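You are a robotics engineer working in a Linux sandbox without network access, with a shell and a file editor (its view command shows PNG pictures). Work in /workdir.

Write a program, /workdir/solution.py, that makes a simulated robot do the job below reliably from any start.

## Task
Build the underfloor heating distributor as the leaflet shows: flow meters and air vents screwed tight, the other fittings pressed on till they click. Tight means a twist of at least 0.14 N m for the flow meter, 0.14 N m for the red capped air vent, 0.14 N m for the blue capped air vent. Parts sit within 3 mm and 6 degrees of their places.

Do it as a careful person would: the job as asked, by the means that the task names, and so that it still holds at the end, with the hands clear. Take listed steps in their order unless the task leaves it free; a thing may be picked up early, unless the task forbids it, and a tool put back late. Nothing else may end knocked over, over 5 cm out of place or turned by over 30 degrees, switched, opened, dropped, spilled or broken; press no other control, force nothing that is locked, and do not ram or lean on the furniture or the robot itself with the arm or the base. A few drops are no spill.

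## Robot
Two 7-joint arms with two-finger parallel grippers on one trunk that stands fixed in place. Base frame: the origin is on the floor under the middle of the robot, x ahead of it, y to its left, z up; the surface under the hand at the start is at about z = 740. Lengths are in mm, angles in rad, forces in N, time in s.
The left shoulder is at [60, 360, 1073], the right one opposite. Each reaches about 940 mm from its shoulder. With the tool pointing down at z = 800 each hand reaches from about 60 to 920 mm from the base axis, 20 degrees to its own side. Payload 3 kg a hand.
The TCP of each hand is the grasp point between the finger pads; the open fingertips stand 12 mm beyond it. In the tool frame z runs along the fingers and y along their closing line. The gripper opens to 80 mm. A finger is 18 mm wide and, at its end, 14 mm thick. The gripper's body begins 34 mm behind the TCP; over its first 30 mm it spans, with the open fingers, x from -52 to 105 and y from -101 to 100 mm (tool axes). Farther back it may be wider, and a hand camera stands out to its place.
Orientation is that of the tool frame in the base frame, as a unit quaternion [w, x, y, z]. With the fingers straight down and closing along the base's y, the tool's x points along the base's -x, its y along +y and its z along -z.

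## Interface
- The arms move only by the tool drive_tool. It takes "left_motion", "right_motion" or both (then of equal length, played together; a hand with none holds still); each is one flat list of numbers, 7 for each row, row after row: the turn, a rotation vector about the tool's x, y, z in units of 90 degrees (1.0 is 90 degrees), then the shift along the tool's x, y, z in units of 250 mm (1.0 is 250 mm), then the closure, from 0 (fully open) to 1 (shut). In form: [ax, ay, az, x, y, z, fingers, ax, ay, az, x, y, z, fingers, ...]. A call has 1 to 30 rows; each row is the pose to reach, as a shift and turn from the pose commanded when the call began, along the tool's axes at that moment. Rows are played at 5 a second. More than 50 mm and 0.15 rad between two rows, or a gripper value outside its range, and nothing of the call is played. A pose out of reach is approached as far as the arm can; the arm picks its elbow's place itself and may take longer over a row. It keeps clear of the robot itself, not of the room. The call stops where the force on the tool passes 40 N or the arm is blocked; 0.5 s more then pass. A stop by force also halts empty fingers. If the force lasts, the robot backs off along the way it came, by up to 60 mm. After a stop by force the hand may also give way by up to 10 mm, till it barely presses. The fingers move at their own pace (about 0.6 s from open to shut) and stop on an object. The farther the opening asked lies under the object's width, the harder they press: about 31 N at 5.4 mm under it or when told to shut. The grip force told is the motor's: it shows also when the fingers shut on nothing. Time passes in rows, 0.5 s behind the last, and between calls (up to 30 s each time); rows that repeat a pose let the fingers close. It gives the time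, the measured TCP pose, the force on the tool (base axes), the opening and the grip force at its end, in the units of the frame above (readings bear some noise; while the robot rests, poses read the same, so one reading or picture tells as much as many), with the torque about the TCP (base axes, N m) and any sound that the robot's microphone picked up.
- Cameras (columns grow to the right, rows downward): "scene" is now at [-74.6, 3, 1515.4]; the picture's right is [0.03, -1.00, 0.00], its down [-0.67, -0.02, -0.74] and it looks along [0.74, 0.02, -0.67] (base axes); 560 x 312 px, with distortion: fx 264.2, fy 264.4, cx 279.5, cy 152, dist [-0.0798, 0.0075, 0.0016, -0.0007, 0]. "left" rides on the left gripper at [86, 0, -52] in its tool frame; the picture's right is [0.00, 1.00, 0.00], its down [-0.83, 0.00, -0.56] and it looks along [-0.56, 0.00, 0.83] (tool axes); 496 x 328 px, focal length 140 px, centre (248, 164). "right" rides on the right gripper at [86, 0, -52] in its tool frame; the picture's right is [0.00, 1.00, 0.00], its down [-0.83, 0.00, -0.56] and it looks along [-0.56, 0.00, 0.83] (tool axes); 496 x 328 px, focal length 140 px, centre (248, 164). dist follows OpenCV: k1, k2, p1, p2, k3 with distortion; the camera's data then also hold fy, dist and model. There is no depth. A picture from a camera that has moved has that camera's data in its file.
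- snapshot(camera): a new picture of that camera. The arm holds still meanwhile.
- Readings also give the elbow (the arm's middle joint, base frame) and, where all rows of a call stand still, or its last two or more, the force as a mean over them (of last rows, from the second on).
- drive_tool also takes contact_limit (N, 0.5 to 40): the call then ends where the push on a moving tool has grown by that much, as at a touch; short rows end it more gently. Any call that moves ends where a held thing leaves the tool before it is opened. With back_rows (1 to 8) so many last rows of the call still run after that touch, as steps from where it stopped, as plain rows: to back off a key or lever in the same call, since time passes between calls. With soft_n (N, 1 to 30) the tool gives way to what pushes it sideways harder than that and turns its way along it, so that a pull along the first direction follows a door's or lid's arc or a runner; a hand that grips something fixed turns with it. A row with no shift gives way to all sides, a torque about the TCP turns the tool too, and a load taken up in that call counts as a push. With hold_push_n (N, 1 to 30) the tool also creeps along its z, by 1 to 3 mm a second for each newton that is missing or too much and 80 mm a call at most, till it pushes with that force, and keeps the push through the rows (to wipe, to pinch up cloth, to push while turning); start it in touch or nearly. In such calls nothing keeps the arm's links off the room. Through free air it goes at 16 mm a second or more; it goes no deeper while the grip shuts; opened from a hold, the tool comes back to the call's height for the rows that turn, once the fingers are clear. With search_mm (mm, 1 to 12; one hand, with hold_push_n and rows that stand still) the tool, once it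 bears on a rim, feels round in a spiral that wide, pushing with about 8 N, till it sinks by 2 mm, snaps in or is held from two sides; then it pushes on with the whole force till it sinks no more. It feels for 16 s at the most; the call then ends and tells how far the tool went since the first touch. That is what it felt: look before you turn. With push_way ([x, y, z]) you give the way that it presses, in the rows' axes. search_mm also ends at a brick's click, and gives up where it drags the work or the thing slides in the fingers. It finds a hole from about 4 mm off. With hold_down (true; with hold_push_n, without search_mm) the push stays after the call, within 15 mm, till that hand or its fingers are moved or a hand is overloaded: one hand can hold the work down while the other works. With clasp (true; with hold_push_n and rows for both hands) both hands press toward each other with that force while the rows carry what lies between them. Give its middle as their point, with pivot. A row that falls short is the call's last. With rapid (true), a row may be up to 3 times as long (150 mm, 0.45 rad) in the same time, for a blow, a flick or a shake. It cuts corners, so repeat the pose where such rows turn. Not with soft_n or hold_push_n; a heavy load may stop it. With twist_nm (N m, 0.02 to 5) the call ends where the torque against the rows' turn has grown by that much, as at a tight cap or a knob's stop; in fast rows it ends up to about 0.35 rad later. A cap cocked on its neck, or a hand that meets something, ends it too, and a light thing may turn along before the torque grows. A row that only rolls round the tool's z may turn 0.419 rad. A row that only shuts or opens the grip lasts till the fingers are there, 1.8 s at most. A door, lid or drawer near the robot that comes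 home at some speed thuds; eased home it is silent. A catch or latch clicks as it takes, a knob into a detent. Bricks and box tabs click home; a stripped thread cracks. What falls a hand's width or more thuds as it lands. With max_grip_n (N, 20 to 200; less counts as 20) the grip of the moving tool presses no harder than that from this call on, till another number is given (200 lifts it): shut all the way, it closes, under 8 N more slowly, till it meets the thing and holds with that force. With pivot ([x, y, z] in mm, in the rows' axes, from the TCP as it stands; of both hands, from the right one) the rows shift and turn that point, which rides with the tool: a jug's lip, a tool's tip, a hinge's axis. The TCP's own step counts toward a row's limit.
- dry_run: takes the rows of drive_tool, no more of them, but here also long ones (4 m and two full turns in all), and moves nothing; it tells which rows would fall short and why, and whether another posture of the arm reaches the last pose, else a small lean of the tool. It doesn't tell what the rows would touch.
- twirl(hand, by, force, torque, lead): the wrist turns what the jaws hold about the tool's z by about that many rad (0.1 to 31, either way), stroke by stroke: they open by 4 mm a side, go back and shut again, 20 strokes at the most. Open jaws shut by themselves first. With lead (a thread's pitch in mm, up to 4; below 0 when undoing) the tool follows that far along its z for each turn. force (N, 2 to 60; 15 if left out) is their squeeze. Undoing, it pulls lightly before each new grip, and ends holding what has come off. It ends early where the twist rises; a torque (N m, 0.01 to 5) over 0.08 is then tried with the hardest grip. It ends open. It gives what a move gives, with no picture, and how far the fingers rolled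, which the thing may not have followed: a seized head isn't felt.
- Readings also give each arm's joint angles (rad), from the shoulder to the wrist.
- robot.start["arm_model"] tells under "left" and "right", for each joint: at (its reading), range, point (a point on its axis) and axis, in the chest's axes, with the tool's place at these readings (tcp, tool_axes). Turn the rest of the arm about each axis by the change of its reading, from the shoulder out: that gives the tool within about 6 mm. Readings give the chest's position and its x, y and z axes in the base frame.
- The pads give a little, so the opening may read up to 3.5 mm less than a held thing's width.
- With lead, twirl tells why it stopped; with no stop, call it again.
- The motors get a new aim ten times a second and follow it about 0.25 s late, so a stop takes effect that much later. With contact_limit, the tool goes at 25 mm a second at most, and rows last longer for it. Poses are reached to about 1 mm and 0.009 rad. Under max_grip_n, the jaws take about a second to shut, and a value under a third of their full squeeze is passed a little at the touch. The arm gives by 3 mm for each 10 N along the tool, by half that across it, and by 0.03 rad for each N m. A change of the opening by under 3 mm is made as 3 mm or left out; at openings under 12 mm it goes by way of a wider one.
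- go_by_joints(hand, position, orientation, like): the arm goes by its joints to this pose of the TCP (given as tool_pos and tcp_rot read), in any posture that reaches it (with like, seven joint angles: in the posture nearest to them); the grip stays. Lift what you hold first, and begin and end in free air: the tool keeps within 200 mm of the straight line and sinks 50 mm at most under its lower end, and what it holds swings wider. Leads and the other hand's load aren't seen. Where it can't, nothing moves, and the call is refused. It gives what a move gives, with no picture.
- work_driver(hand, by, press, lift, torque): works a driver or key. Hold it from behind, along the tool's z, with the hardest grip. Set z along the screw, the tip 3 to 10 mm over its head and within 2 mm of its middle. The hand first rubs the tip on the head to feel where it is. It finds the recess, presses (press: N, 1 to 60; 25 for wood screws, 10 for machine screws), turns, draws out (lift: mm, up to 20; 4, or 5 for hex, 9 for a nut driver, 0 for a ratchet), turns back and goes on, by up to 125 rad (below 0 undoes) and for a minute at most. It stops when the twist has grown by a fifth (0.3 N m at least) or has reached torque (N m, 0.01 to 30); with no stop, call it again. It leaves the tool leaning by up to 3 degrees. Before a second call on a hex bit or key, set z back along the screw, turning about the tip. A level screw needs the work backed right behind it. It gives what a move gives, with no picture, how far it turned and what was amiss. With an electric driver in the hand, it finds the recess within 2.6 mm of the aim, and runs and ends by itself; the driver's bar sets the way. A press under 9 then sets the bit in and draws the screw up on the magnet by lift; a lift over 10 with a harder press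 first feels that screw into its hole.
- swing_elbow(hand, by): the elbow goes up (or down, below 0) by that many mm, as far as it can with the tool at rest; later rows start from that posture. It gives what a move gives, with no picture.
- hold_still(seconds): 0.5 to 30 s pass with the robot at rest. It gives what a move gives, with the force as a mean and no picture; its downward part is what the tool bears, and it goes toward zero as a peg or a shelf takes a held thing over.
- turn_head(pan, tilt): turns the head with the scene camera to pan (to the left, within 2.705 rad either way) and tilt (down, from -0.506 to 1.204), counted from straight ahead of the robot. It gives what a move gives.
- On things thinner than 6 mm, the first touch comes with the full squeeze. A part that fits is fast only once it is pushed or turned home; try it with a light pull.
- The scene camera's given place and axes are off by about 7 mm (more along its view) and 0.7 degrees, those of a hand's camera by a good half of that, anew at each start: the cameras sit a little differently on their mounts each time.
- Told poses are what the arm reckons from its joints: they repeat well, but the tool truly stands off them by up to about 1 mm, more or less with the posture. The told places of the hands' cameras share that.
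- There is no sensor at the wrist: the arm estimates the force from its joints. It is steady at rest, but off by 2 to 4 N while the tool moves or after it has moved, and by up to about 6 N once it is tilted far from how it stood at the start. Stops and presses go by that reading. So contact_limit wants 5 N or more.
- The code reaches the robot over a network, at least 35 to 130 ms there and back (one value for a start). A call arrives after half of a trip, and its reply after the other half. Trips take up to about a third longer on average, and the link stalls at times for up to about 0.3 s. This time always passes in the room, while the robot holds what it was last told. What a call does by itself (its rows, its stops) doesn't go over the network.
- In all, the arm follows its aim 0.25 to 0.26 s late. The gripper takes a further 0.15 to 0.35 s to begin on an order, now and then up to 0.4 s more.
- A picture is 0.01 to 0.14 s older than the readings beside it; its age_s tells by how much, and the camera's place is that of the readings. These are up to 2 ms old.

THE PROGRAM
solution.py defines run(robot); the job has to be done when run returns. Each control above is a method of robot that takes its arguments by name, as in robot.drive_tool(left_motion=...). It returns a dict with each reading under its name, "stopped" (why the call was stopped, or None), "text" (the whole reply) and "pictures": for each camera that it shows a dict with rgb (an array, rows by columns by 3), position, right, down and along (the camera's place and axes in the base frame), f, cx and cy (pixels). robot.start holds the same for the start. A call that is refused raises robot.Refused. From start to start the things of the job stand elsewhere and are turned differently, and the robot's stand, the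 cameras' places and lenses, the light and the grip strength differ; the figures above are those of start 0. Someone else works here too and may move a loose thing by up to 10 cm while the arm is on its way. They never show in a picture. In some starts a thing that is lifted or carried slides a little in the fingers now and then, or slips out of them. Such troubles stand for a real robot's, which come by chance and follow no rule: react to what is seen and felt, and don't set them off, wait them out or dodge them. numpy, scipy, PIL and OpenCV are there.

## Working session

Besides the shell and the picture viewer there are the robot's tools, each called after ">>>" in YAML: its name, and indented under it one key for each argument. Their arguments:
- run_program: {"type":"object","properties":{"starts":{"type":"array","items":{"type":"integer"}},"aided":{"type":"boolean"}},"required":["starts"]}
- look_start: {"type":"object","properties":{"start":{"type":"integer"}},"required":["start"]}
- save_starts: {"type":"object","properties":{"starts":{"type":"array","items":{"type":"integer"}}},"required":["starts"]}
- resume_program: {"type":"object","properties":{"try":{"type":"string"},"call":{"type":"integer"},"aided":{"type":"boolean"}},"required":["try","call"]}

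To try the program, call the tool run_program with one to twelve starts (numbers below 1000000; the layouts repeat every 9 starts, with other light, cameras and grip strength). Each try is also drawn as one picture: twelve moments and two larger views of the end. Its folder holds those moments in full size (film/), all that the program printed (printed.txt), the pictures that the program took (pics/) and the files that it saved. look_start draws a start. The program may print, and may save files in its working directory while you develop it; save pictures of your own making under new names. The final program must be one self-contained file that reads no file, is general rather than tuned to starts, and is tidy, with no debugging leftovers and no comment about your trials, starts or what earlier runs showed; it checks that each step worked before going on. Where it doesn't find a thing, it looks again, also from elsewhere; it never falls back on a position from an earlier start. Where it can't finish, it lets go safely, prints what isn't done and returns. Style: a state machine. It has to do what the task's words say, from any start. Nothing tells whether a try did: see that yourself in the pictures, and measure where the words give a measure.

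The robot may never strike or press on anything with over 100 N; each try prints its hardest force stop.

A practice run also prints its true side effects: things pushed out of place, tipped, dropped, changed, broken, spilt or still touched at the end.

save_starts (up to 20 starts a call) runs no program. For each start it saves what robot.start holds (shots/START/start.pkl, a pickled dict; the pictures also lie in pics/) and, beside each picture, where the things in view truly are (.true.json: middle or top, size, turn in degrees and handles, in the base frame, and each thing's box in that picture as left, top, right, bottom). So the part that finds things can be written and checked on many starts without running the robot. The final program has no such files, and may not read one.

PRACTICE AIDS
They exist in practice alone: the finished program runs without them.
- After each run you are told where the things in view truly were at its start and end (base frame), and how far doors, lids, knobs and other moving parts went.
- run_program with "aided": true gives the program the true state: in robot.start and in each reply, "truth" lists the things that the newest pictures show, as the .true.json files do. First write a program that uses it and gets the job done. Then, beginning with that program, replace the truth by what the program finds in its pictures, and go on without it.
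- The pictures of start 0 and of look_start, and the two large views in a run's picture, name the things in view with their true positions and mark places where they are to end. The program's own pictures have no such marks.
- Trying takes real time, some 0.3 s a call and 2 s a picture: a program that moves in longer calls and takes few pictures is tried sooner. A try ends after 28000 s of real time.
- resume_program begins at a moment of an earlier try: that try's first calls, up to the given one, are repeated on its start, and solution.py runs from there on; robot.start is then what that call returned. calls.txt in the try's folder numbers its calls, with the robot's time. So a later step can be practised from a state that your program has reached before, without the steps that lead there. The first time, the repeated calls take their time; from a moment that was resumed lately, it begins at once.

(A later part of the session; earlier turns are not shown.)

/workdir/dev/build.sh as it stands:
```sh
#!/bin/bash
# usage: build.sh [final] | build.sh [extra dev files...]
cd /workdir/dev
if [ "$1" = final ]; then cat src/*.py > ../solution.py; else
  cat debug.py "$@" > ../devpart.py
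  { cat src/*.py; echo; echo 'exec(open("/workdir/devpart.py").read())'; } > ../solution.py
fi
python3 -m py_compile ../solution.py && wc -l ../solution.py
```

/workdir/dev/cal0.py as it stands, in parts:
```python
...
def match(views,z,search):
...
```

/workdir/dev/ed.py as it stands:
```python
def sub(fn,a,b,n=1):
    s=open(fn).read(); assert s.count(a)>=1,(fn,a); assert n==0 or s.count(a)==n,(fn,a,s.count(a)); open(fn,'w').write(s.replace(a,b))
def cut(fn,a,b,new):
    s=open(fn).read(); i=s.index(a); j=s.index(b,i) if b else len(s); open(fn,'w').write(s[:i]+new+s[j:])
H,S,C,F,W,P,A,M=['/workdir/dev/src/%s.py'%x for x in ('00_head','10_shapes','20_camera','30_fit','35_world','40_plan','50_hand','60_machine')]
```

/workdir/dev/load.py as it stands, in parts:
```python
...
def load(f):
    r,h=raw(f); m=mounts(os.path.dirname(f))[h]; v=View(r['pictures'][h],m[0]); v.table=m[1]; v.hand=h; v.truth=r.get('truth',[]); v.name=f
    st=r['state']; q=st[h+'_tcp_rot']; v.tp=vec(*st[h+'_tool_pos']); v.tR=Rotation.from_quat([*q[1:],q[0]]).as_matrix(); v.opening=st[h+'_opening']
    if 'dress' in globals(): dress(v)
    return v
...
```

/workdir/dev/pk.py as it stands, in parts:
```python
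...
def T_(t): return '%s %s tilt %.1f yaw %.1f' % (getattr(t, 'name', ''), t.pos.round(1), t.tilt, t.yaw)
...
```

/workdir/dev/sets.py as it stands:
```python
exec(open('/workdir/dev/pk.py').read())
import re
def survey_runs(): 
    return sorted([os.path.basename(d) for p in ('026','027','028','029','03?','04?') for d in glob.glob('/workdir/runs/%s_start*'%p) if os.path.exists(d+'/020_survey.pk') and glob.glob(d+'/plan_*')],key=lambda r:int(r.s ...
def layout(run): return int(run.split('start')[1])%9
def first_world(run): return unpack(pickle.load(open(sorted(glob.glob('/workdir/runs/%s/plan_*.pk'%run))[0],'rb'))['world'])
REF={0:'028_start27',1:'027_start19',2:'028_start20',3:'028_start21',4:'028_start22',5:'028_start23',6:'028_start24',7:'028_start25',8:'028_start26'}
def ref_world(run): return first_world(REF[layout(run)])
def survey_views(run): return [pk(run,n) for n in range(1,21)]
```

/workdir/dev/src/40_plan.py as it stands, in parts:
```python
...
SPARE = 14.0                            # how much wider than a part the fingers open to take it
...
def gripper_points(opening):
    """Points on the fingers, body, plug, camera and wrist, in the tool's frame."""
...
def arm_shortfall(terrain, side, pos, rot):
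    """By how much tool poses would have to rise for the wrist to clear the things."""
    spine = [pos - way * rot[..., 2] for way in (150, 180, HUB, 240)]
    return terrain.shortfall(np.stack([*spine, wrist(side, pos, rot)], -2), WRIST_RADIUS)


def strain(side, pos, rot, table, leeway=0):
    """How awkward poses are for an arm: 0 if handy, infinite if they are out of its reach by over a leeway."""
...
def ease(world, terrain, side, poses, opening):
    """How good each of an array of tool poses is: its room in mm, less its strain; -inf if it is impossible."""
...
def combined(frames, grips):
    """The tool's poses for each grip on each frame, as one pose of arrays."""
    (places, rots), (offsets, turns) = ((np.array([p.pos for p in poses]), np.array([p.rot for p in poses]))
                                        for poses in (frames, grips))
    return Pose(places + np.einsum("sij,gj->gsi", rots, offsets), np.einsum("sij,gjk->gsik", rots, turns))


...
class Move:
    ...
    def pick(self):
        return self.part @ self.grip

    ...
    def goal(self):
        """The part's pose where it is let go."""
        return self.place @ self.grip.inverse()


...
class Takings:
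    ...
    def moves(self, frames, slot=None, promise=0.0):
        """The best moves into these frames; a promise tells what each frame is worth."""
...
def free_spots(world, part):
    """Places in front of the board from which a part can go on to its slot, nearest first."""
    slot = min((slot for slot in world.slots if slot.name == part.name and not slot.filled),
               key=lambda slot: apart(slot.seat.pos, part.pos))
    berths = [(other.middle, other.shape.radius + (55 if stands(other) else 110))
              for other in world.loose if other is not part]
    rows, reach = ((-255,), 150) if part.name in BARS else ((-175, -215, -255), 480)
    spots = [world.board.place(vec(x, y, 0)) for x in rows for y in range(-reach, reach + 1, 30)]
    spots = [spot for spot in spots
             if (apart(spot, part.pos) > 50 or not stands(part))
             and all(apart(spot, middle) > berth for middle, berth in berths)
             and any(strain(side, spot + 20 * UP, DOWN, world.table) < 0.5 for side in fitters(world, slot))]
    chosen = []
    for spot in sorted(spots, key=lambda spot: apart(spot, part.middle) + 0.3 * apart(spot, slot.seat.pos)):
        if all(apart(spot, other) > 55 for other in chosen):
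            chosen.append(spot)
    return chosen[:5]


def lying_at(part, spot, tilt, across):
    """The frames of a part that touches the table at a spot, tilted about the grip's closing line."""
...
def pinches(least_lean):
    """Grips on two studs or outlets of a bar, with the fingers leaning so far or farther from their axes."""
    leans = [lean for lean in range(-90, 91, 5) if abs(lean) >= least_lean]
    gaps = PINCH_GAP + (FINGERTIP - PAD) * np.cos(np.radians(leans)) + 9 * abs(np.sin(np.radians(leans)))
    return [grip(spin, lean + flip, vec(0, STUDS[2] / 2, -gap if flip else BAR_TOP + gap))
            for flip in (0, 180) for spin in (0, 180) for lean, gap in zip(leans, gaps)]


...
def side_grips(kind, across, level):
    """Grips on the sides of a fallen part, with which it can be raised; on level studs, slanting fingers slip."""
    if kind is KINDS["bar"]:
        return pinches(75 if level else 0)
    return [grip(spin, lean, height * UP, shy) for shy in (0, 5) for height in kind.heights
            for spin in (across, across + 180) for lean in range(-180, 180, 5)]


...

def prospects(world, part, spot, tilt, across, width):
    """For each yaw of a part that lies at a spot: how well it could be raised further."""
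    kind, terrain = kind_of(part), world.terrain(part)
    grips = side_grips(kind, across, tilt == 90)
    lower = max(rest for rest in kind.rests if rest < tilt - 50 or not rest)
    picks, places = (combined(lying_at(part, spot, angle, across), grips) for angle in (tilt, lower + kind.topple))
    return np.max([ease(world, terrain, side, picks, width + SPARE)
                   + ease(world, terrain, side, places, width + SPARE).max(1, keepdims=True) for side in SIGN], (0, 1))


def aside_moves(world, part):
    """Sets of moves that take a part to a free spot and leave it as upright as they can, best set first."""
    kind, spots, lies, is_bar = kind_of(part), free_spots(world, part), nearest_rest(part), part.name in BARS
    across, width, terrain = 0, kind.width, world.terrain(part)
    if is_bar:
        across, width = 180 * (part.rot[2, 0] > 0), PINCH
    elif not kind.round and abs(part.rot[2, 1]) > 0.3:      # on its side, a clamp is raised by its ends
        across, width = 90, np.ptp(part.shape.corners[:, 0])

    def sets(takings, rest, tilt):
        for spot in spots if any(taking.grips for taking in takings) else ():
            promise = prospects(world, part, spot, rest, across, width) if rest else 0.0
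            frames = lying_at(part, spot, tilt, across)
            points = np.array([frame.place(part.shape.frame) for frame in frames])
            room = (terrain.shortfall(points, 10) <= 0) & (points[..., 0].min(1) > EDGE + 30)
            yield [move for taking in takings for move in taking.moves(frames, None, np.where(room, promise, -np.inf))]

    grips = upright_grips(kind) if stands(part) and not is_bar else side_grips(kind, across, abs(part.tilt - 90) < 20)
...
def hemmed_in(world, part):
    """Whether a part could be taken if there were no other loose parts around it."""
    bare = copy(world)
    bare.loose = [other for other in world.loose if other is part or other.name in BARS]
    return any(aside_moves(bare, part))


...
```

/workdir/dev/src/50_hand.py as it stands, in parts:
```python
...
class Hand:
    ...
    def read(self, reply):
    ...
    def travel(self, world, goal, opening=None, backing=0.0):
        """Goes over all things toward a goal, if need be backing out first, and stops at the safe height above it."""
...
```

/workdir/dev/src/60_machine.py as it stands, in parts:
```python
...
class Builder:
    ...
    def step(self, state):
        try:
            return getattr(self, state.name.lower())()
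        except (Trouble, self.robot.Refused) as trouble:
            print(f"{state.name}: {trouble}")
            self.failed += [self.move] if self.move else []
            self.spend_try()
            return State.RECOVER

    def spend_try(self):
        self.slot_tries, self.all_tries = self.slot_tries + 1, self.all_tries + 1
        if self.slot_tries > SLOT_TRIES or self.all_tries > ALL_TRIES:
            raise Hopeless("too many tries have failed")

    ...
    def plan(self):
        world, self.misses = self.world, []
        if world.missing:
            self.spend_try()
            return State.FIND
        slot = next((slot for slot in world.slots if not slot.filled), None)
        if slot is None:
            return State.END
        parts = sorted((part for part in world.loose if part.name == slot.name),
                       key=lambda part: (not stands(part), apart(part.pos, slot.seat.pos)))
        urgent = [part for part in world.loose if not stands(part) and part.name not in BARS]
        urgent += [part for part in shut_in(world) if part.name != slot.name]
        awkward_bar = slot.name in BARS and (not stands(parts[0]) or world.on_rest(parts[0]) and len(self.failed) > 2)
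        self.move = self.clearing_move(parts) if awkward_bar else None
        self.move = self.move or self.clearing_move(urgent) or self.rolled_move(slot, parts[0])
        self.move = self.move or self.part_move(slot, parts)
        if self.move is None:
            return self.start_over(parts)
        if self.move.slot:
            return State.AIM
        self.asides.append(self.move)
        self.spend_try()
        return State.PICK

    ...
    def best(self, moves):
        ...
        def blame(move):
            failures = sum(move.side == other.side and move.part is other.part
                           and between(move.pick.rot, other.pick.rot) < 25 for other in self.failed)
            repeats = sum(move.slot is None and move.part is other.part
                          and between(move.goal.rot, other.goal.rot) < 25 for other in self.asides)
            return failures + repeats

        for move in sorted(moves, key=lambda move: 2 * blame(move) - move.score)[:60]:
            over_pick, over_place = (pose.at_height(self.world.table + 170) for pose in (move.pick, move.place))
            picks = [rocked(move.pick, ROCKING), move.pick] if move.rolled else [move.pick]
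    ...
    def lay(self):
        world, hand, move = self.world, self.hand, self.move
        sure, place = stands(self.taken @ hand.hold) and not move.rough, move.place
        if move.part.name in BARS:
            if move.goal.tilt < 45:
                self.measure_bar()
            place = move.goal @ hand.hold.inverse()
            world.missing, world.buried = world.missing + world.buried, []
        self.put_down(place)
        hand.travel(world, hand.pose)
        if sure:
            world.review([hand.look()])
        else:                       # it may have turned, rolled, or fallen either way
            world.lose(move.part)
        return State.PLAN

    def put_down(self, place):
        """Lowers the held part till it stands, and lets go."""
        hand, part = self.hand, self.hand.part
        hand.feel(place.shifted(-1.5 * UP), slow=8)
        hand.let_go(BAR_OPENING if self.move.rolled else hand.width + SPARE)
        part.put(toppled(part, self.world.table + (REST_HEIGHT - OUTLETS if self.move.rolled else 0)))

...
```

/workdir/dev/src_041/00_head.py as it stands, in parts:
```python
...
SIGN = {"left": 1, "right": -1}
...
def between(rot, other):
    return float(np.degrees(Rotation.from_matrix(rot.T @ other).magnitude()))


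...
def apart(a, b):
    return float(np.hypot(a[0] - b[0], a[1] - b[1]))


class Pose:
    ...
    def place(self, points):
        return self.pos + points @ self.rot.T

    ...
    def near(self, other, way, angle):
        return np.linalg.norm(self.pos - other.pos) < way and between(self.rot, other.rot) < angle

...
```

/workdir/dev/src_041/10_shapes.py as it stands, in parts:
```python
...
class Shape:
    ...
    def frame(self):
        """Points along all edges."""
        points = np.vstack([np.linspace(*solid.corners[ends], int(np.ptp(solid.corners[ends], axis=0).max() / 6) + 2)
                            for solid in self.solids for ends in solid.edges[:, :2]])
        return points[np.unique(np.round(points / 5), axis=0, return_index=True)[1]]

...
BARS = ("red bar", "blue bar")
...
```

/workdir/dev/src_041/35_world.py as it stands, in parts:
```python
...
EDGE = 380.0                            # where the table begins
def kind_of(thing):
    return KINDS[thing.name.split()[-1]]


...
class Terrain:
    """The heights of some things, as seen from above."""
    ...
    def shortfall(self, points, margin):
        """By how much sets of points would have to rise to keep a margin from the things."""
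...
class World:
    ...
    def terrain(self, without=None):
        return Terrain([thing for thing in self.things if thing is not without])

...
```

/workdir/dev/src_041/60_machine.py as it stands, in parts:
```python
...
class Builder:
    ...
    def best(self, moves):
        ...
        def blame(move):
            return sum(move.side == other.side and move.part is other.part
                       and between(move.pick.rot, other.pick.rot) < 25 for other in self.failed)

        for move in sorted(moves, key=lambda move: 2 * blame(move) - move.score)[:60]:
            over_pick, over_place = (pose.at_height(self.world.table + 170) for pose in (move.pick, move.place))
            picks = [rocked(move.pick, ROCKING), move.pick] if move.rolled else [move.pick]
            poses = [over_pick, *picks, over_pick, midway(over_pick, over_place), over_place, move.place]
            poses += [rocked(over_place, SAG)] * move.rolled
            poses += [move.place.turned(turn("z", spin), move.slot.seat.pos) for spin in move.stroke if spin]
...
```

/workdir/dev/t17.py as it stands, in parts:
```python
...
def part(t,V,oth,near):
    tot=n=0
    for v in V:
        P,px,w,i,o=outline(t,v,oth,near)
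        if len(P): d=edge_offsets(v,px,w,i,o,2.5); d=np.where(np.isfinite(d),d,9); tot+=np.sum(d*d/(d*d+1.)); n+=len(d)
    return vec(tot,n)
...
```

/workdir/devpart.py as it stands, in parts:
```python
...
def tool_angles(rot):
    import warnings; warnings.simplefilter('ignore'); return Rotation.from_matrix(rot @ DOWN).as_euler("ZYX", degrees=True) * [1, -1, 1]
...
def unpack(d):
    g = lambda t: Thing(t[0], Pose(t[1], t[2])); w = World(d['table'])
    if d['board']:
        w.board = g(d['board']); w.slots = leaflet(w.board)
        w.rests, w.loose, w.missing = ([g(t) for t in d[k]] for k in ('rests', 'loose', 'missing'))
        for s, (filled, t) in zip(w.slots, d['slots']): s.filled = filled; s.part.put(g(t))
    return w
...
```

```bash
cd /workdir/dev; cat > lc.py <<'EOF'
import sys,re
run,a,b=sys.argv[1],int(sys.argv[2]),int(sys.argv[3]); drop=sys.argv[4] if len(sys.argv)>4 else 'zzzz'
for l in open('/workdir/runs/%s/log.txt'%run):
    m=re.match(r'\s*\S+ c(\d+) ',l)
    if m and a<=int(m[1])<=b and not re.search(drop,l) and '->' not in l[:30]:
        l=re.sub(r'\s+',' ',l.strip()); l=re.sub(r'joints.*','',l); l=l.replace("'contact_limit': ",'cl').replace("'max_grip_n': ",'g').replace('[ ','[')
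        print(l.split(' ',1)[1][:300])
EOF
python3 lc.py 042_start77 89 101 | cut -c1-230; echo; python3 lc.py 042_start77 183 200 "FIND.*fit" | cut -c1-230;  python3 lc.py 042_start80 128 136 "FIND.*fit"| cut -c1-400
```

```text
c89 PLAN dry_run right hand would fall short: row 6, 7 (row 6: joint 5 at its end (1 is at the shoulder); short by 79.0 mm and 0.733 rad; another posture of the arm reaches the last pose)
c90 PLAN dry_run every row is in reach
c90 PLAN MOVE right blue bar [867.2 -316.9 762.5] tilt 90.0 yaw -92.0 pick [822. -291.4 766.9][-2.1 5. 2.1] place [499.5 -174.2 803.8][165. -85. 0.] ASIDE score 5.0 
c91 PICK drive r 13 [820.8 -336.7 825.9] [-1.9 4.9 2. ] o 80.1 F [-0.5, 0.6, 1.0] Tz 0.16
c92 PICK look 34 blue banded ma [857.0, -293.0] z737.0 tilt 90 yaw -93.0
c93 PICK drive r 5 [822.6 -291.2 826.6] [-2. 4.9 2. ] o 80.1 F [0.2, -0.4, 1.3] Tz -0.09
c94 PICK look 35 blue banded ma [857.0, -293.0] z737.0 tilt 90 yaw -93.0
c94 PICK fit actuator [845.8 -359.2 739.8] tilt 0.0 yaw 162.0 moved [-2.5 -2. 0. ] n 110 share 0.07 2
c94 PICK fit actuator [836.6 -363. 739.8] tilt 0.0 yaw 162.0 moved [-11.6 -5.8 0. ] n 171 share 0.16 2
c94 PICK fit clamp [783. -398.5 739.8] tilt 0.0 yaw -0.1 moved [-1.1 -0.7 0. ] n 124 share 0.44 2
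c94 PICK fit clamp [782.9 -398.6 739.8] tilt 0.0 yaw -0.0 moved [-1.2 -0.7 0. ] n 124 share 0.44 2
c94 PICK fit blue bar [867.1 -316.6 761.9] tilt 88.6 yaw -54.8 moved [-0.1 0.3 -0.6] n 951 share 0.63 2
c95 FIND drive r 12 [778.3 -467.6 910.2] [54.8 5.3 -0.3] o 80.1 F [0.8, -0.1, 1.0] Tz 0.03
c96 FIND look 36 blue banded ma [857.0, -293.0] z737.0 tilt 90 yaw -93.0
c97 FIND drive r 12 [730.3 -356.6 909.4] [-0. 4.9 0.1] o 80.1 F [-0.1, 0.0, 2.1] Tz -0.06
c98 FIND look 37 blue banded ma [857.0, -293.0] z737.0 tilt 90 yaw -93.0
c99 FIND drive r 10 [769.7 -247.2 909.5] [-45. 0.1 -0.3] o 80.1 F [-0.2, 1.1, -0.1] Tz 0.05
c100 FIND look 38 blue banded ma [857.0, -293.0] z737.0 tilt 90 yaw -93.0
c100 FIND fit blue thermometer [638. -331.9 739.8] tilt 0.0 yaw -58.3 moved [-0.2 -0. 0. ] n 90 share 0.80 1
c100 FIND fit blue vent [701.6 -276.7 739.8] tilt 0.0 yaw -169.8 moved [0.1 -0.5 0. ] n 148 share 0.80 2
c100 FIND fit clamp [701.3 -394.4 739.8] tilt 0.0 yaw 10.2 moved [1.6 0.5 0. ] n 62 share 0.65 1
c100 FIND fit blue bar [868.4 -316.7 761.2] tilt 90.2 yaw -98.3 moved [0.9 -0.1 -0.9] n 1519 share 0.55 3
c100 FIND fit blue bar [867.4 -316.9 762.5] tilt 90.0 yaw -92.0 moved [-1. -0.2 0. ] n 1517 share 0.55 3
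c100 FIND fit actuator [723.9 -329.8 739.8] tilt 0.0 yaw 173.8 moved [0.2 1. 0. ] n 303 share 0.91 3
c101 PLAN dry_run every row is in reach
c101 PLAN MOVE right red wheel [852.7 -419.7 739.8] tilt 0.0 yaw -105.2 pick [852.7 -418.8 762.2][89.8 -15. -0. ] place [583.5 -143.7 762.2][60. -15. -0.] ASIDE score 4.0 

c183 PLAN dry_run every row is in reach
c183 PLAN MOVE right blue bar [874.4 -314.8 762.5] tilt 90.0 yaw -89.4 pick [828.1 -291.4 766.9][0.4 5. 2.1] place [499.5 -174.2 803.8][165. -85. 0.] ASIDE score 4.9 
c184 PICK drive r 13 [829.6 -337. 827.3] [0.2 5. 2.5] o 79.9 F [-0.1, -0.8, 1.3] Tz -0.03
c185 PICK look 65 blue banded ma [863.0, -291.0] z737.0 tilt 90 yaw -90.0
c186 PICK drive r 5 [827.4 -290.9 826. ] [0.5 5.1 1.8] o 79.9 F [1.3, -0.6, 0.9] Tz 0.09
c187 PICK look 66 blue banded ma [863.0, -291.0] z737.0 tilt 90 yaw -90.0
c187 PICK fit blue bar [874.2 -314.5 761.7] tilt 88.3 yaw -46.0 moved [-0.1 0.3 -0.8] n 956 share 0.67 2
c188 PLAN drive r 15 [450. -479.9 949.1] [0.1 -0.1 0.2] o 79.9 F [0.6, 0.6, 0.1] Tz 0.13
c189 PLAN drive l 4 [419.7 480.2 1039.9] [0.1 0.1 0.1] o 80.1 F [-0.7, -0.6, -1.0] Tz -0.11
c190 PLAN go_by_
c191 PLAN drive l 18 [450.6 478.6 948.8] [-0. -0.1 -0.3] o 80.1 F [-1.4, -1.1, 0.4] Tz 0.05
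c192 PLAN drive r 4 [419.9 -479.6 1040.3] [0.1 0. 0.1] o 79.9 F [1.0, -0.7, -0.8] Tz -0.07
c193 PLAN go_by_
c194 FIND drive r 19 [781.2 -400.3 910.1] [55.2 5.4 0. ] o 79.9 F [0.8, -0.8, 1.5] Tz 0.28
c195 FIND look 67
c196 FIND drive r 12 [730.3 -291.1 909.6] [-0.1 4.9 -0.1] o 79.9 F [0.2, -0.7, 0.7] Tz 0.08
c197 FIND look 68
c198 FIND drive r 10 [769.2 -180.4 909.6] [-44.8 0.2 -0.2] o 79.9 F [1.5, -0.5, 0.6] Tz -0.14
c199 FIND look 69
c200 PLAN dry_run every row is in reach
c200 PLAN MOVE right blue bar [874.3 -315.2 762.4] tilt 90.0 yaw -89.6 pick [828.2 -291.6 766.8][0.2 5. 2. ] place [499.5 -174.2 803.8][165. -85. 0.] ASIDE score 4.9 
c128 LAY drive r 5 [470.2 65.2 823.8] [-0.4 10.2 -0.2] o 79.9 F [0.6, -1.0, 0.6] Tz 0.22
c129 FIND drive r 18 [451.8 -480.4 949.5] [0.1 -0.3 0.2] o 79.9 F [-0.9, 0.5, -0.5] Tz 0.03
c130 FIND drive l 14 [518.4 173.4 909.6] [-55.3 5. -0.2] o 79.5 F [0.1, -0.5, -1.7] Tz 0.01
c131 FIND look 45 blue banded ma [501.0, 64.0] z740.0 tilt 90 yaw -91.0
c132 FIND drive l 12 [469.8 65. 910. ] [-0.2 5.3 0.2] o 79.5 F [0.9, 0.3, -0.1] Tz 0.04
c133 FIND look 46 blue banded ma [501.0, 64.0] z740.0 tilt 90 yaw -91.0
c134 FIND drive l 11 [510.3 30.3 908.9] [45.2 -0.1 0.1] o 79.5 F [0.8, -0.7, -0.8] Tz 0.07
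c135 FIND look 47 blue banded ma [501.0, 64.0] z740.0 tilt 90 yaw -91.0
c136 PLAN dry_run every row is in reach
c136 PLAN MOVE left blue bar [513.6 40.7 759.8] tilt 90.0 yaw 89.4 pick [468.9 65.1 763.3][-0.6 -0. -0.1] place [470. 65.7 763.2][0. -0. -0.] ASIDE score 18.0 
```

```bash
cd /workdir/dev; cat > t63.py <<'EOF'
exec(open('sets.py').read())
def P_(p): return '%s%s' % (p.pos.round(0), tool_angles(p.rot).round(0))
run,call=sys.argv[1],int(sys.argv[2])
f=[f for f in sorted(glob.glob('/workdir/runs/%s/plan_*.pk'%run)) if int(f[-7:-3])<=call][-1]; print(f)
w=unpack(pickle.load(open(f,'rb'))['world']); part=[p for p in w.loose if p.name==sys.argv[3]][0]; print(T_(part), part.rot[:,2], part.rot[:,1])
for t in w.things:
    if apart(t.middle,part.middle)<260: print('  ',T_(t))
grips=pinches(60); side=sys.argv[4]
picks=combined([part],grips); terrain=w.terrain()
for g,pos,rot in zip(grips,picks.pos[:,0],picks.rot[:,0]):
    p=Pose(pos,rot); s=strain(side,pos,rot,w.table)
    if np.isfinite(s):
        pts=p.place(gripper_points(80.)); 
        print(P_(p),'strain %.1f'%s,'low %.1f'%(pts[:,2].min()-w.table),[ (t.name,round(float(Terrain([t]).shortfall(pts,1.5)),1)) for t in w.things if Terrain([t]).shortfall(pts,1.5)>0], 'arm %.0f'%arm_shortfall(terrain,side,pos,rot))
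EOF
python3 t63.py 042_start77 187 "blue bar" right; python3 t63.py 042_start74 400 "red bar" left
```

```text
/workdir/runs/042_start77/plan_0187.pk
blue bar [ 874.6 -314.5  762.1] tilt 90.0 yaw -89.9 [-1. -0.  0.] [-0.    1.    0.03]
   rest [ 929.5 -290.5  739.8] tilt 0.0 yaw -0.1
   actuator [ 820.7 -210.2  739.8] tilt 0.0 yaw -138.9
   blue thermometer [ 638.1 -331.5  739.8] tilt 0.0 yaw -58.3
   blue vent [ 702.1 -276.7  739.8] tilt 0.0 yaw -169.8
   clamp [ 700.1 -394.5  739.8] tilt 0.0 yaw 10.6
   blue bar [ 874.6 -314.5  762.1] tilt 90.0 yaw -89.9
[ 830. -291.  766.][ 0. -0.  2.] strain 0.9 low 12.9 [('actuator', 1.5)] arm -72
[ 829. -291.  766.][-0.  5.  2.] strain 0.2 low 12.2 [('actuator', 2.2)] arm -75
[ 828. -291.  766.][-0. 10.  2.] strain 0.0 low 11.5 [('actuator', 3.1)] arm -74
[ 827. -291.  766.][-0. 15.  2.] strain 0.0 low 10.9 [('actuator', 3.2), ('blue vent', 11.0)] arm -72
[ 826. -291.  766.][-1. 20.  2.] strain 0.0 low 10.4 [('actuator', 4.0), ('blue vent', 21.3)] arm -81
[ 825. -291.  766.][-1. 25.  2.] strain 0.0 low 9.9 [('actuator', 4.8), ('blue vent', 31.7)] arm -54
[ 825. -291.  766.][-1. 30.  2.] strain 0.0 low 7.1 [('actuator', 3.9), ('blue vent', 42.3)] arm -47
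/workdir/runs/042_start74/plan_0213.pk
red bar [897.6  67.9 775.2] tilt 146.5 yaw -170.1 [-0.54 -0.09 -0.83] [-0.17  0.99  0.  ]
   board [757.8 -25.3 740.1] tilt 0.0 yaw -0.0
   rest [928.4 235.4 740.1] tilt 0.0 yaw -0.3
   blue bar [709.8 -25.1 780.1] tilt 0.0 yaw -0.0
   red thermometer [799.5 320.3 740.1] tilt 0.0 yaw -35.4
   red vent [753.7 198.1 740.1] tilt 0.0 yaw -13.8
   red bar [897.6  67.9 775.2] tilt 146.5 yaw -170.1
[866.  87. 740.][10. 57.  0.] strain 3.2 low -69.1 [('board', 164.6), ('blue bar', 42.7), ('red bar', 55.4)] arm 87
[866.  87. 739.][10. 62.  0.] strain 4.2 low -78.1 [('board', 180.7), ('blue bar', 56.5), ('red bar', 55.7)] arm 99
[899.  92. 790.][10. 47.  0.] strain 3.3 low -1.5 [('board', 101.0)] arm 16
[898.  92. 789.][10. 52.  0.] strain 3.4 low -11.3 [('board', 106.9)] arm 27
[898.  92. 788.][10. 57.  0.] strain 4.1 low -20.8 [('board', 109.0)] arm 38
```

```bash
cd /workdir/dev; cat > t64.py <<'EOF'
exec(open('sets.py').read())
def P_(p): return '%s%s' % (p.pos.round(0), tool_angles(p.rot).round(0))
run,call=sys.argv[1],int(sys.argv[2])
f=[f for f in sorted(glob.glob('/workdir/runs/%s/plan_*.pk'%run)) if int(f[-7:-3])<=call][-1]; print(f)
w=unpack(pickle.load(open(f,'rb'))['world']); main=[p for p in w.loose if p.name==sys.argv[3]][0]
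for part in w.loose:
    if apart(part.middle,main.middle)<220:
        am=next(filter(None,aside_moves(w,part)),[])
        print(T_(part),'spots',len(free_spots(w,part)),'moves',len(am),'hemmed',hemmed_in(w,part) if not am else '')
EOF
python3 t64.py 042_start77 187 "blue bar"
```

```text
/workdir/runs/042_start77/plan_0187.pk
actuator [ 820.7 -210.2  739.8] tilt 0.0 yaw -138.9 spots 5 moves 0 hemmed False
blue vent [ 702.1 -276.7  739.8] tilt 0.0 yaw -169.8 spots 5 moves 156 hemmed 
clamp [ 700.1 -394.5  739.8] tilt 0.0 yaw 10.6 spots 5 moves 132 hemmed 
blue bar [ 874.6 -314.5  762.1] tilt 90.0 yaw -89.9 spots 5 moves 0 hemmed True
```

View /workdir/runs/042_start77/film.png

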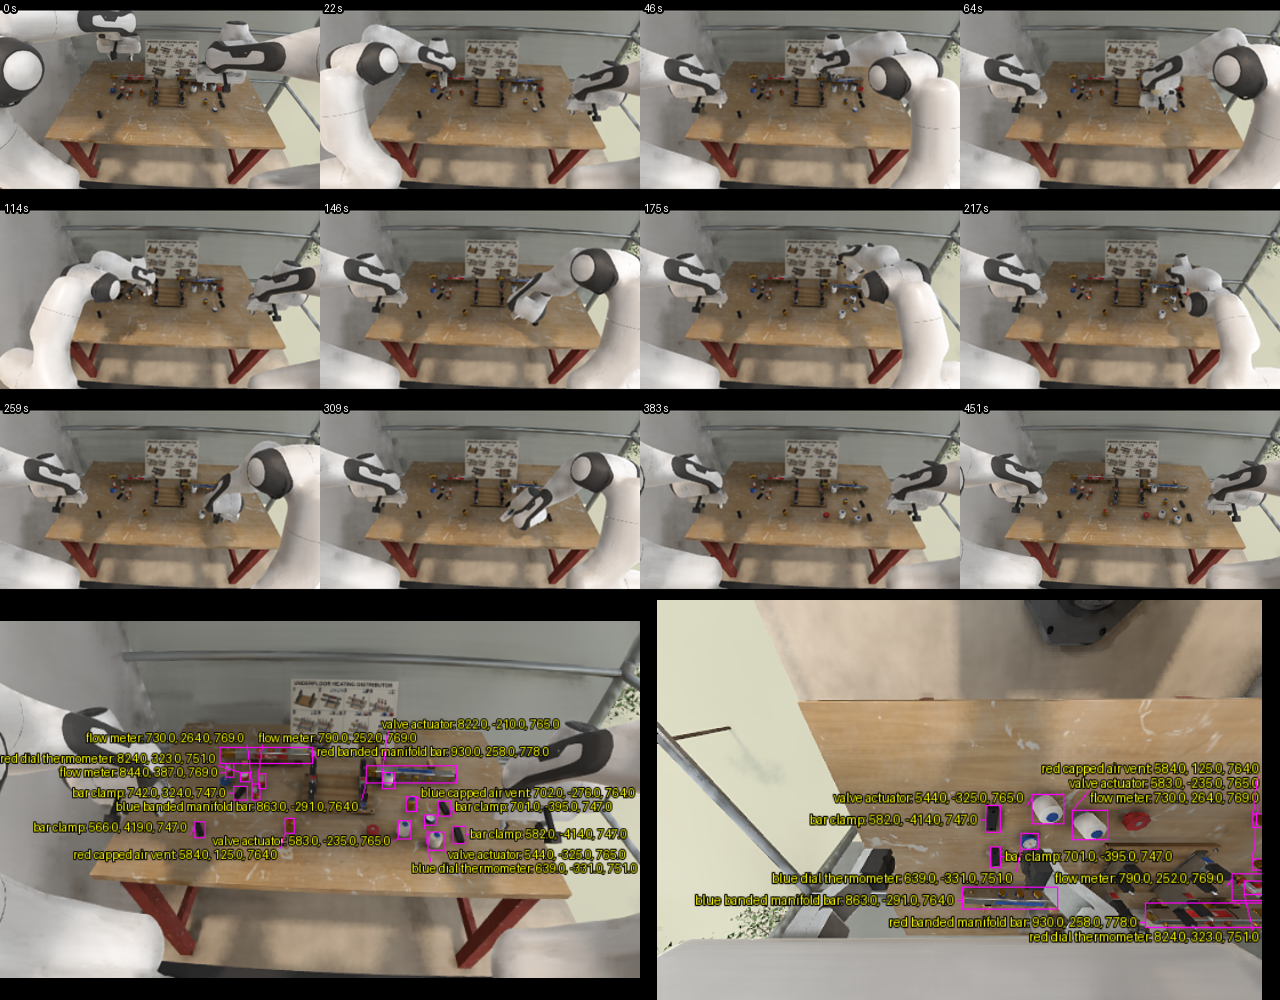

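```bash
cd /workdir/dev; cat > e_tmp.py <<'EOF'
from ed import *
sub(M,'''        self.asides.append(self.move)
        self.spend_try()
''','''        self.spend_try()
''')
sub(M,'''            failures = sum(move.side == other.side and move.part is other.part
                           and between(move.pick.rot, other.pick.rot) < 25 for other in self.failed)
            repeats = sum(move.slot is None and move.part is other.part
                          and between(move.goal.rot, other.goal.rot) < 25 for other in self.asides)
            return failures + repeats

        for move in sorted(moves, key=lambda move: 2 * blame(move) - move.score)[:60]:
''','''            return sum(move.side == other.side and move.part is other.part
                       and between(move.pick.rot, other.pick.rot) < 25 for other in self.failed)

        def untried(move):
            return not any(move.part is other.part and move.goal.near(other.goal, 25, 25) for other in self.asides)

        for move in sorted(filter(untried, moves), key=lambda move: 2 * blame(move) - move.score)[:60]:
''')
sub(M,'''        self.put_down(place)
        hand.travel(world, hand.pose)
''','''        self.put_down(place)
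        self.asides.append(move)
        hand.travel(world, hand.pose)
''')
sub(P,'''              for other in world.loose if other is not part]
    rows''','''              for other in world.loose if other is not part and part.name not in BARS]
    rows''')
cut(P,'def prospects','def aside_moves','''def roominess(terrain, part, frames):
    """For each frame of a part: 0 where it has room on the table, else -inf."""
    points = np.array([frame.place(part.shape.frame) for frame in frames])
    return np.where((terrain.shortfall(points, 10) <= 0) & (points[..., 0].min(1) > EDGE + 30), 0, -np.inf)


def prospects(world, terrain, part, spot, tilt, across, width):
    """For each yaw of a part that lies at a spot: how well it could be raised further."""
    kind = kind_of(part)
    lower = max(rest for rest in kind.rests if rest < tilt - 50 or not rest)
    lying, raised = (lying_at(part, spot, angle, across) for angle in (tilt, lower + kind.topple))
    picks, places = (combined(frames, side_grips(kind, across, tilt == 90)) for frames in (lying, raised))
    room = roominess(terrain, part, raised)
    return np.max([ease(world, terrain, side, picks, width + SPARE)
                   + (ease(world, terrain, side, places, width + SPARE) + room).max(1, keepdims=True)
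                   for side in SIGN], (0, 1))


''')
sub(P,'''            promise = prospects(world, part, spot, rest, across, width) if rest else 0.0
            frames = lying_at(part, spot, tilt, across)
            points = np.array([frame.place(part.shape.frame) for frame in frames])
            room = (terrain.shortfall(points, 10) <= 0) & (points[..., 0].min(1) > EDGE + 30)
            yield [move for taking in takings for move in taking.moves(frames, None, np.where(room, promise, -np.inf))]
''','''            frames = lying_at(part, spot, tilt, across)
            promise = roominess(terrain, part, frames)
            promise += prospects(world, terrain, part, spot, rest, across, width) if rest else 0
            yield [move for taking in takings for move in taking.moves(frames, None, promise)]
''')
sub(P,"    return chosen[:5]","    return chosen[:6]")
EOF
python3 e_tmp.py; ./build.sh; awk 'length>120' src/*.py; python3 t60.py 042_start80 136 "blue bar" 3 4;  python3 t60.py 042_start80 116 "blue bar" 3 4; python3 t58.py 039 2>&1 | cut -c1-220
```

```text
2005 ../solution.py
/workdir/runs/042_start80/plan_0135.pk
blue bar [513.6  40.7 759.8] tilt 90.0 yaw 89.4 [-1.    0.01 -0.  ]
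set 4
   right 6.7 [469.  65. 763.][-1. -0. -0.] [500.   5. 803.][165. -90.   0.] tilt 0
   right 6.5 [468.  65. 763.][-1.  5. -0.] [500.   5. 804.][165. -85.   0.] tilt 0
   right 6.3 [467.  65. 763.][-1. 10. -0.] [500.   5. 805.][165. -80.   0.] tilt 0
set 4
   right 6.7 [469.  65. 763.][-1. -0. -0.] [500. -55. 803.][165. -90.   0.] tilt 0
   right 6.5 [468.  65. 763.][-1.  5. -0.] [500. -55. 804.][165. -85.   0.] tilt 0
   right 6.3 [467.  65. 763.][-1. 10. -0.] [500. -55. 805.][165. -80.   0.] tilt 0
set 5
   right 6.7 [469.  65. 763.][-1. -0. -0.] [ 500. -117.  803.][-165.  -90.    0.] tilt 0
   left 6.4 [469.  65. 763.][-1. -0. -0.] [ 500. -117.  803.][-165.  -90.    0.] tilt 0
   left 6.3 [468.  65. 763.][-1.  5. -0.] [ 500. -117.  804.][-165.  -85.   -0.] tilt 0
set 5
   right 7.2 [466.  65. 763.][-1. 15. -0.] [504.   5. 806.][-15. -71.   0.] tilt 4
   right 6.7 [469.  65. 763.][-1. -0. -0.] [502.   5. 803.][165. -86.  -0.] tilt 4
   right 6.5 [468.  65. 763.][-1.  5. -0.] [502.   5. 804.][165. -81.   0.] tilt 4
/workdir/runs/042_start80/plan_0115.pk
blue bar [ 887.8 -315.6  762.3] tilt 90.0 yaw -88.6 [-1.   -0.02  0.  ]
set 1
   right 5.3 [ 842. -293.  767.][ 1. -0.  2.] [ 500. -117.  803.][-165.  -90.    0.] tilt 0
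set 4
   right 6.3 [ 840. -293.  767.][ 1. 10.  2.] [500. -55. 805.][165. -80.   0.] tilt 0
   right 6.2 [ 839. -293.  767.][ 1. 15.  2.] [500. -55. 805.][165. -75.   0.] tilt 0
   right 5.9 [ 841. -293.  767.][1. 5. 2.] [500. -55. 804.][165. -85.   0.] tilt 0
set 4
   right 6.3 [ 840. -293.  767.][ 1. 10.  2.] [500.   5. 805.][165. -80.   0.] tilt 0
   right 6.2 [ 839. -293.  767.][ 1. 15.  2.] [500.   5. 805.][165. -75.   0.] tilt 0
   right 5.9 [ 841. -293.  767.][1. 5. 2.] [500.   5. 804.][165. -85.   0.] tilt 0
set 4
   right 6.3 [ 840. -293.  767.][ 1. 10.  2.] [ 502. -115.  805.][165. -76.   0.] tilt 4
   right 6.2 [ 839. -293.  767.][ 1. 15.  2.] [ 502. -115.  806.][165. -71.   0.] tilt 4
   right 5.9 [ 841. -293.  767.][1. 5. 2.] [ 502. -115.  804.][165. -81.   0.] tilt 4
start56 35 blue bar [ 853.3 -328.9  760.3] tilt 90.0 yaw 89.0 | fit 0 | aside 11 right 14.4 [-1. 10.  0.] -> [-15.  10.  -0.] tilt 90
start56 46 blue bar [ 498.2 -140.8  760.5] tilt 90.0 yaw 104.4 | fit 0 | aside 2 left 4.8 [-166.   -0.   -0.] -> [-165.  -90.    0.] tilt 0
start56 53 blue bar [ 505.3 -138.6  758.2] tilt 0.0 yaw 14.9 | fit 6 right 6.7 [ 90. -10.  -0.] | aside 287 right 8.0 [15. -0.  0.] -> [15. -0.  0.] tilt 0
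start56 69 red bar [874.4 264.  760.2] tilt 90.0 yaw 82.6 | fit 0 | aside 4 left 6.4 [-7. 10. -0.] -> [-165.  -80.   -0.] tilt 0
start56 75 red bar [ 529.5 -102.6  760.3] tilt 90.0 yaw -74.6 | fit 0 | aside 8 right 6.8 [15.  0.  0.] -> [165. -90.   0.] tilt 0
start56 88 red bar [ 507.7 -107.4  758.2] tilt 0.0 yaw 14.8 | fit 1 right -1.3 [-90. -22.   0.] | aside 294 right 8.0 [15. -0.  0.] -> [15. -0.  0.] tilt 0
start57 37 blue bar [ 858.9 -219.3  760.3] tilt 90.0 yaw 90.8 | fit 0 | aside 6 right 13.8 [ 1. 15.  0.] -> [-15.  15.   0.] tilt 89
start58 37 blue bar [ 857.2 -316.8  762.5] tilt 90.0 yaw -99.5 | fit 0 | aside 4 right 6.4 [-10.   5.   2.] -> [165. -85.   0.] tilt 0
start58 54 blue bar [ 488.7 -116.7  760.2] tilt 90.0 yaw -104.6 | fit 0 | aside 3 right 5.0 [165.  -0.  -0.] -> [165. -90.   0.] tilt 0
start58 69 blue bar [ 509.5 -122.8  781.4] tilt 180.0 yaw -15.1 | fit 0 | aside 1 right 9.1 [165.  35.  -0.] -> [165. -55.  -0.] tilt 89
start59 31 blue bar [ 876.6 -323.4  760.1] tilt 90.0 yaw -98.9 | fit 0 | aside 0 spots 6 hemmed True
start59 49 blue bar [ 517.4 -201.8  760.1] tilt 90.0 yaw -104.8 | fit 0 | aside 12 right 6.8 [-15.   0.   0.] -> [-165.  -90.    0.] tilt 0
start59 56 blue bar [ 503.7 -197.2  758. ] tilt 0.0 yaw 0.3 | fit 6 right 6.5 [ 90. -10.   0.] | aside 176 right 8.0 [ 0. -0.  0.] -> [ 0. -0.  0.] tilt 0
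start59 69 red bar [847.8 135.3 762.6] tilt 97.1 yaw -162.5 | fit 0 | aside 0 spots 6 hemmed False
start60 31 blue bar [ 882.2 -323.8  760.2] tilt 90.0 yaw -92.1 | fit 0 | aside 4 right 6.3 [-2. 10.  0.] -> [165. -80.   0.] tilt 0
start60 42 blue bar [ 867.  -330.3  757.8] tilt 0.0 yaw 12.0 | fit 0 | aside 33 right 7.4 [12. 15.  0.] -> [ 0. 15.  0.] tilt 0
start60 48 blue bar [ 501.8 -198.6  757.8] tilt 0.0 yaw 0.0 | fit 6 right 6.5 [ 90. -10.  -0.] | aside 104 right 8.0 [ 0. -0.  0.] -> [ 0. -0.  0.] tilt 0
start60 63 red bar [929.6 232.1 765.8] tilt 0.0 yaw 0.0 | fit 0 | aside 13 left 5.7 [ 0. 35.  0.] -> [-15.  35.   0.] tilt 0
start60 75 red bar [495.1 102.6 757.8] tilt 0.0 yaw -14.5 | fit 1 left -0.0 [ 90. -22.   0.] | aside 187 left 8.0 [-14.  -0.   0.] -> [-15.  -0.   0.] tilt 0
start61 34 blue bar [ 860.1 -316.1  760.8] tilt 90.0 yaw 90.6 | fit 0 | aside 12 right 14.1 [ 0. 15.  1.] -> [-15.  15.   0.] tilt 90
start62 34 blue bar [ 798.4 -189.9  827. ] tilt 126.1 yaw 155.6 | fit 0 | aside 2 right 11.5 [ 4. -9. 23.] -> [-15.  30.   0.] tilt 90
start63 34 blue bar [ 855.5 -313.2  773.7] tilt 130.2 yaw 166.8 | fit 0 | aside 0 spots 6 hemmed True
start63 44 blue bar [ 522.9 -169.6  759.9] tilt 90.0 yaw -91.9 | fit 0 | aside 11 right 6.7 [-2.  0.  0.] -> [-165.  -90.    0.] tilt 0
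start64 39 blue bar [ 811.8 -335.3  781.2] tilt 180.0 yaw -174.1 | fit 0 | aside 39 right 17.6 [6. 0. 0.] -> [-15.  -0.   0.] tilt 179
start64 61 blue bar [ 808.3 -334.4  781.2] tilt 180.0 yaw -173.9 | fit 0 | aside 36 right 17.6 [6. 0. 0.] -> [-15.  -0.   0.] tilt 179
```

```bash
cd /workdir/dev; rm -rf src_043; cp -r src src_043; ./build.sh; free -m
```

```text
2005 ../solution.py
               total        used        free      shared  buff/cache   available
Mem:            3984         380        3365          13         503        3604
Swap:              0           0           0
```

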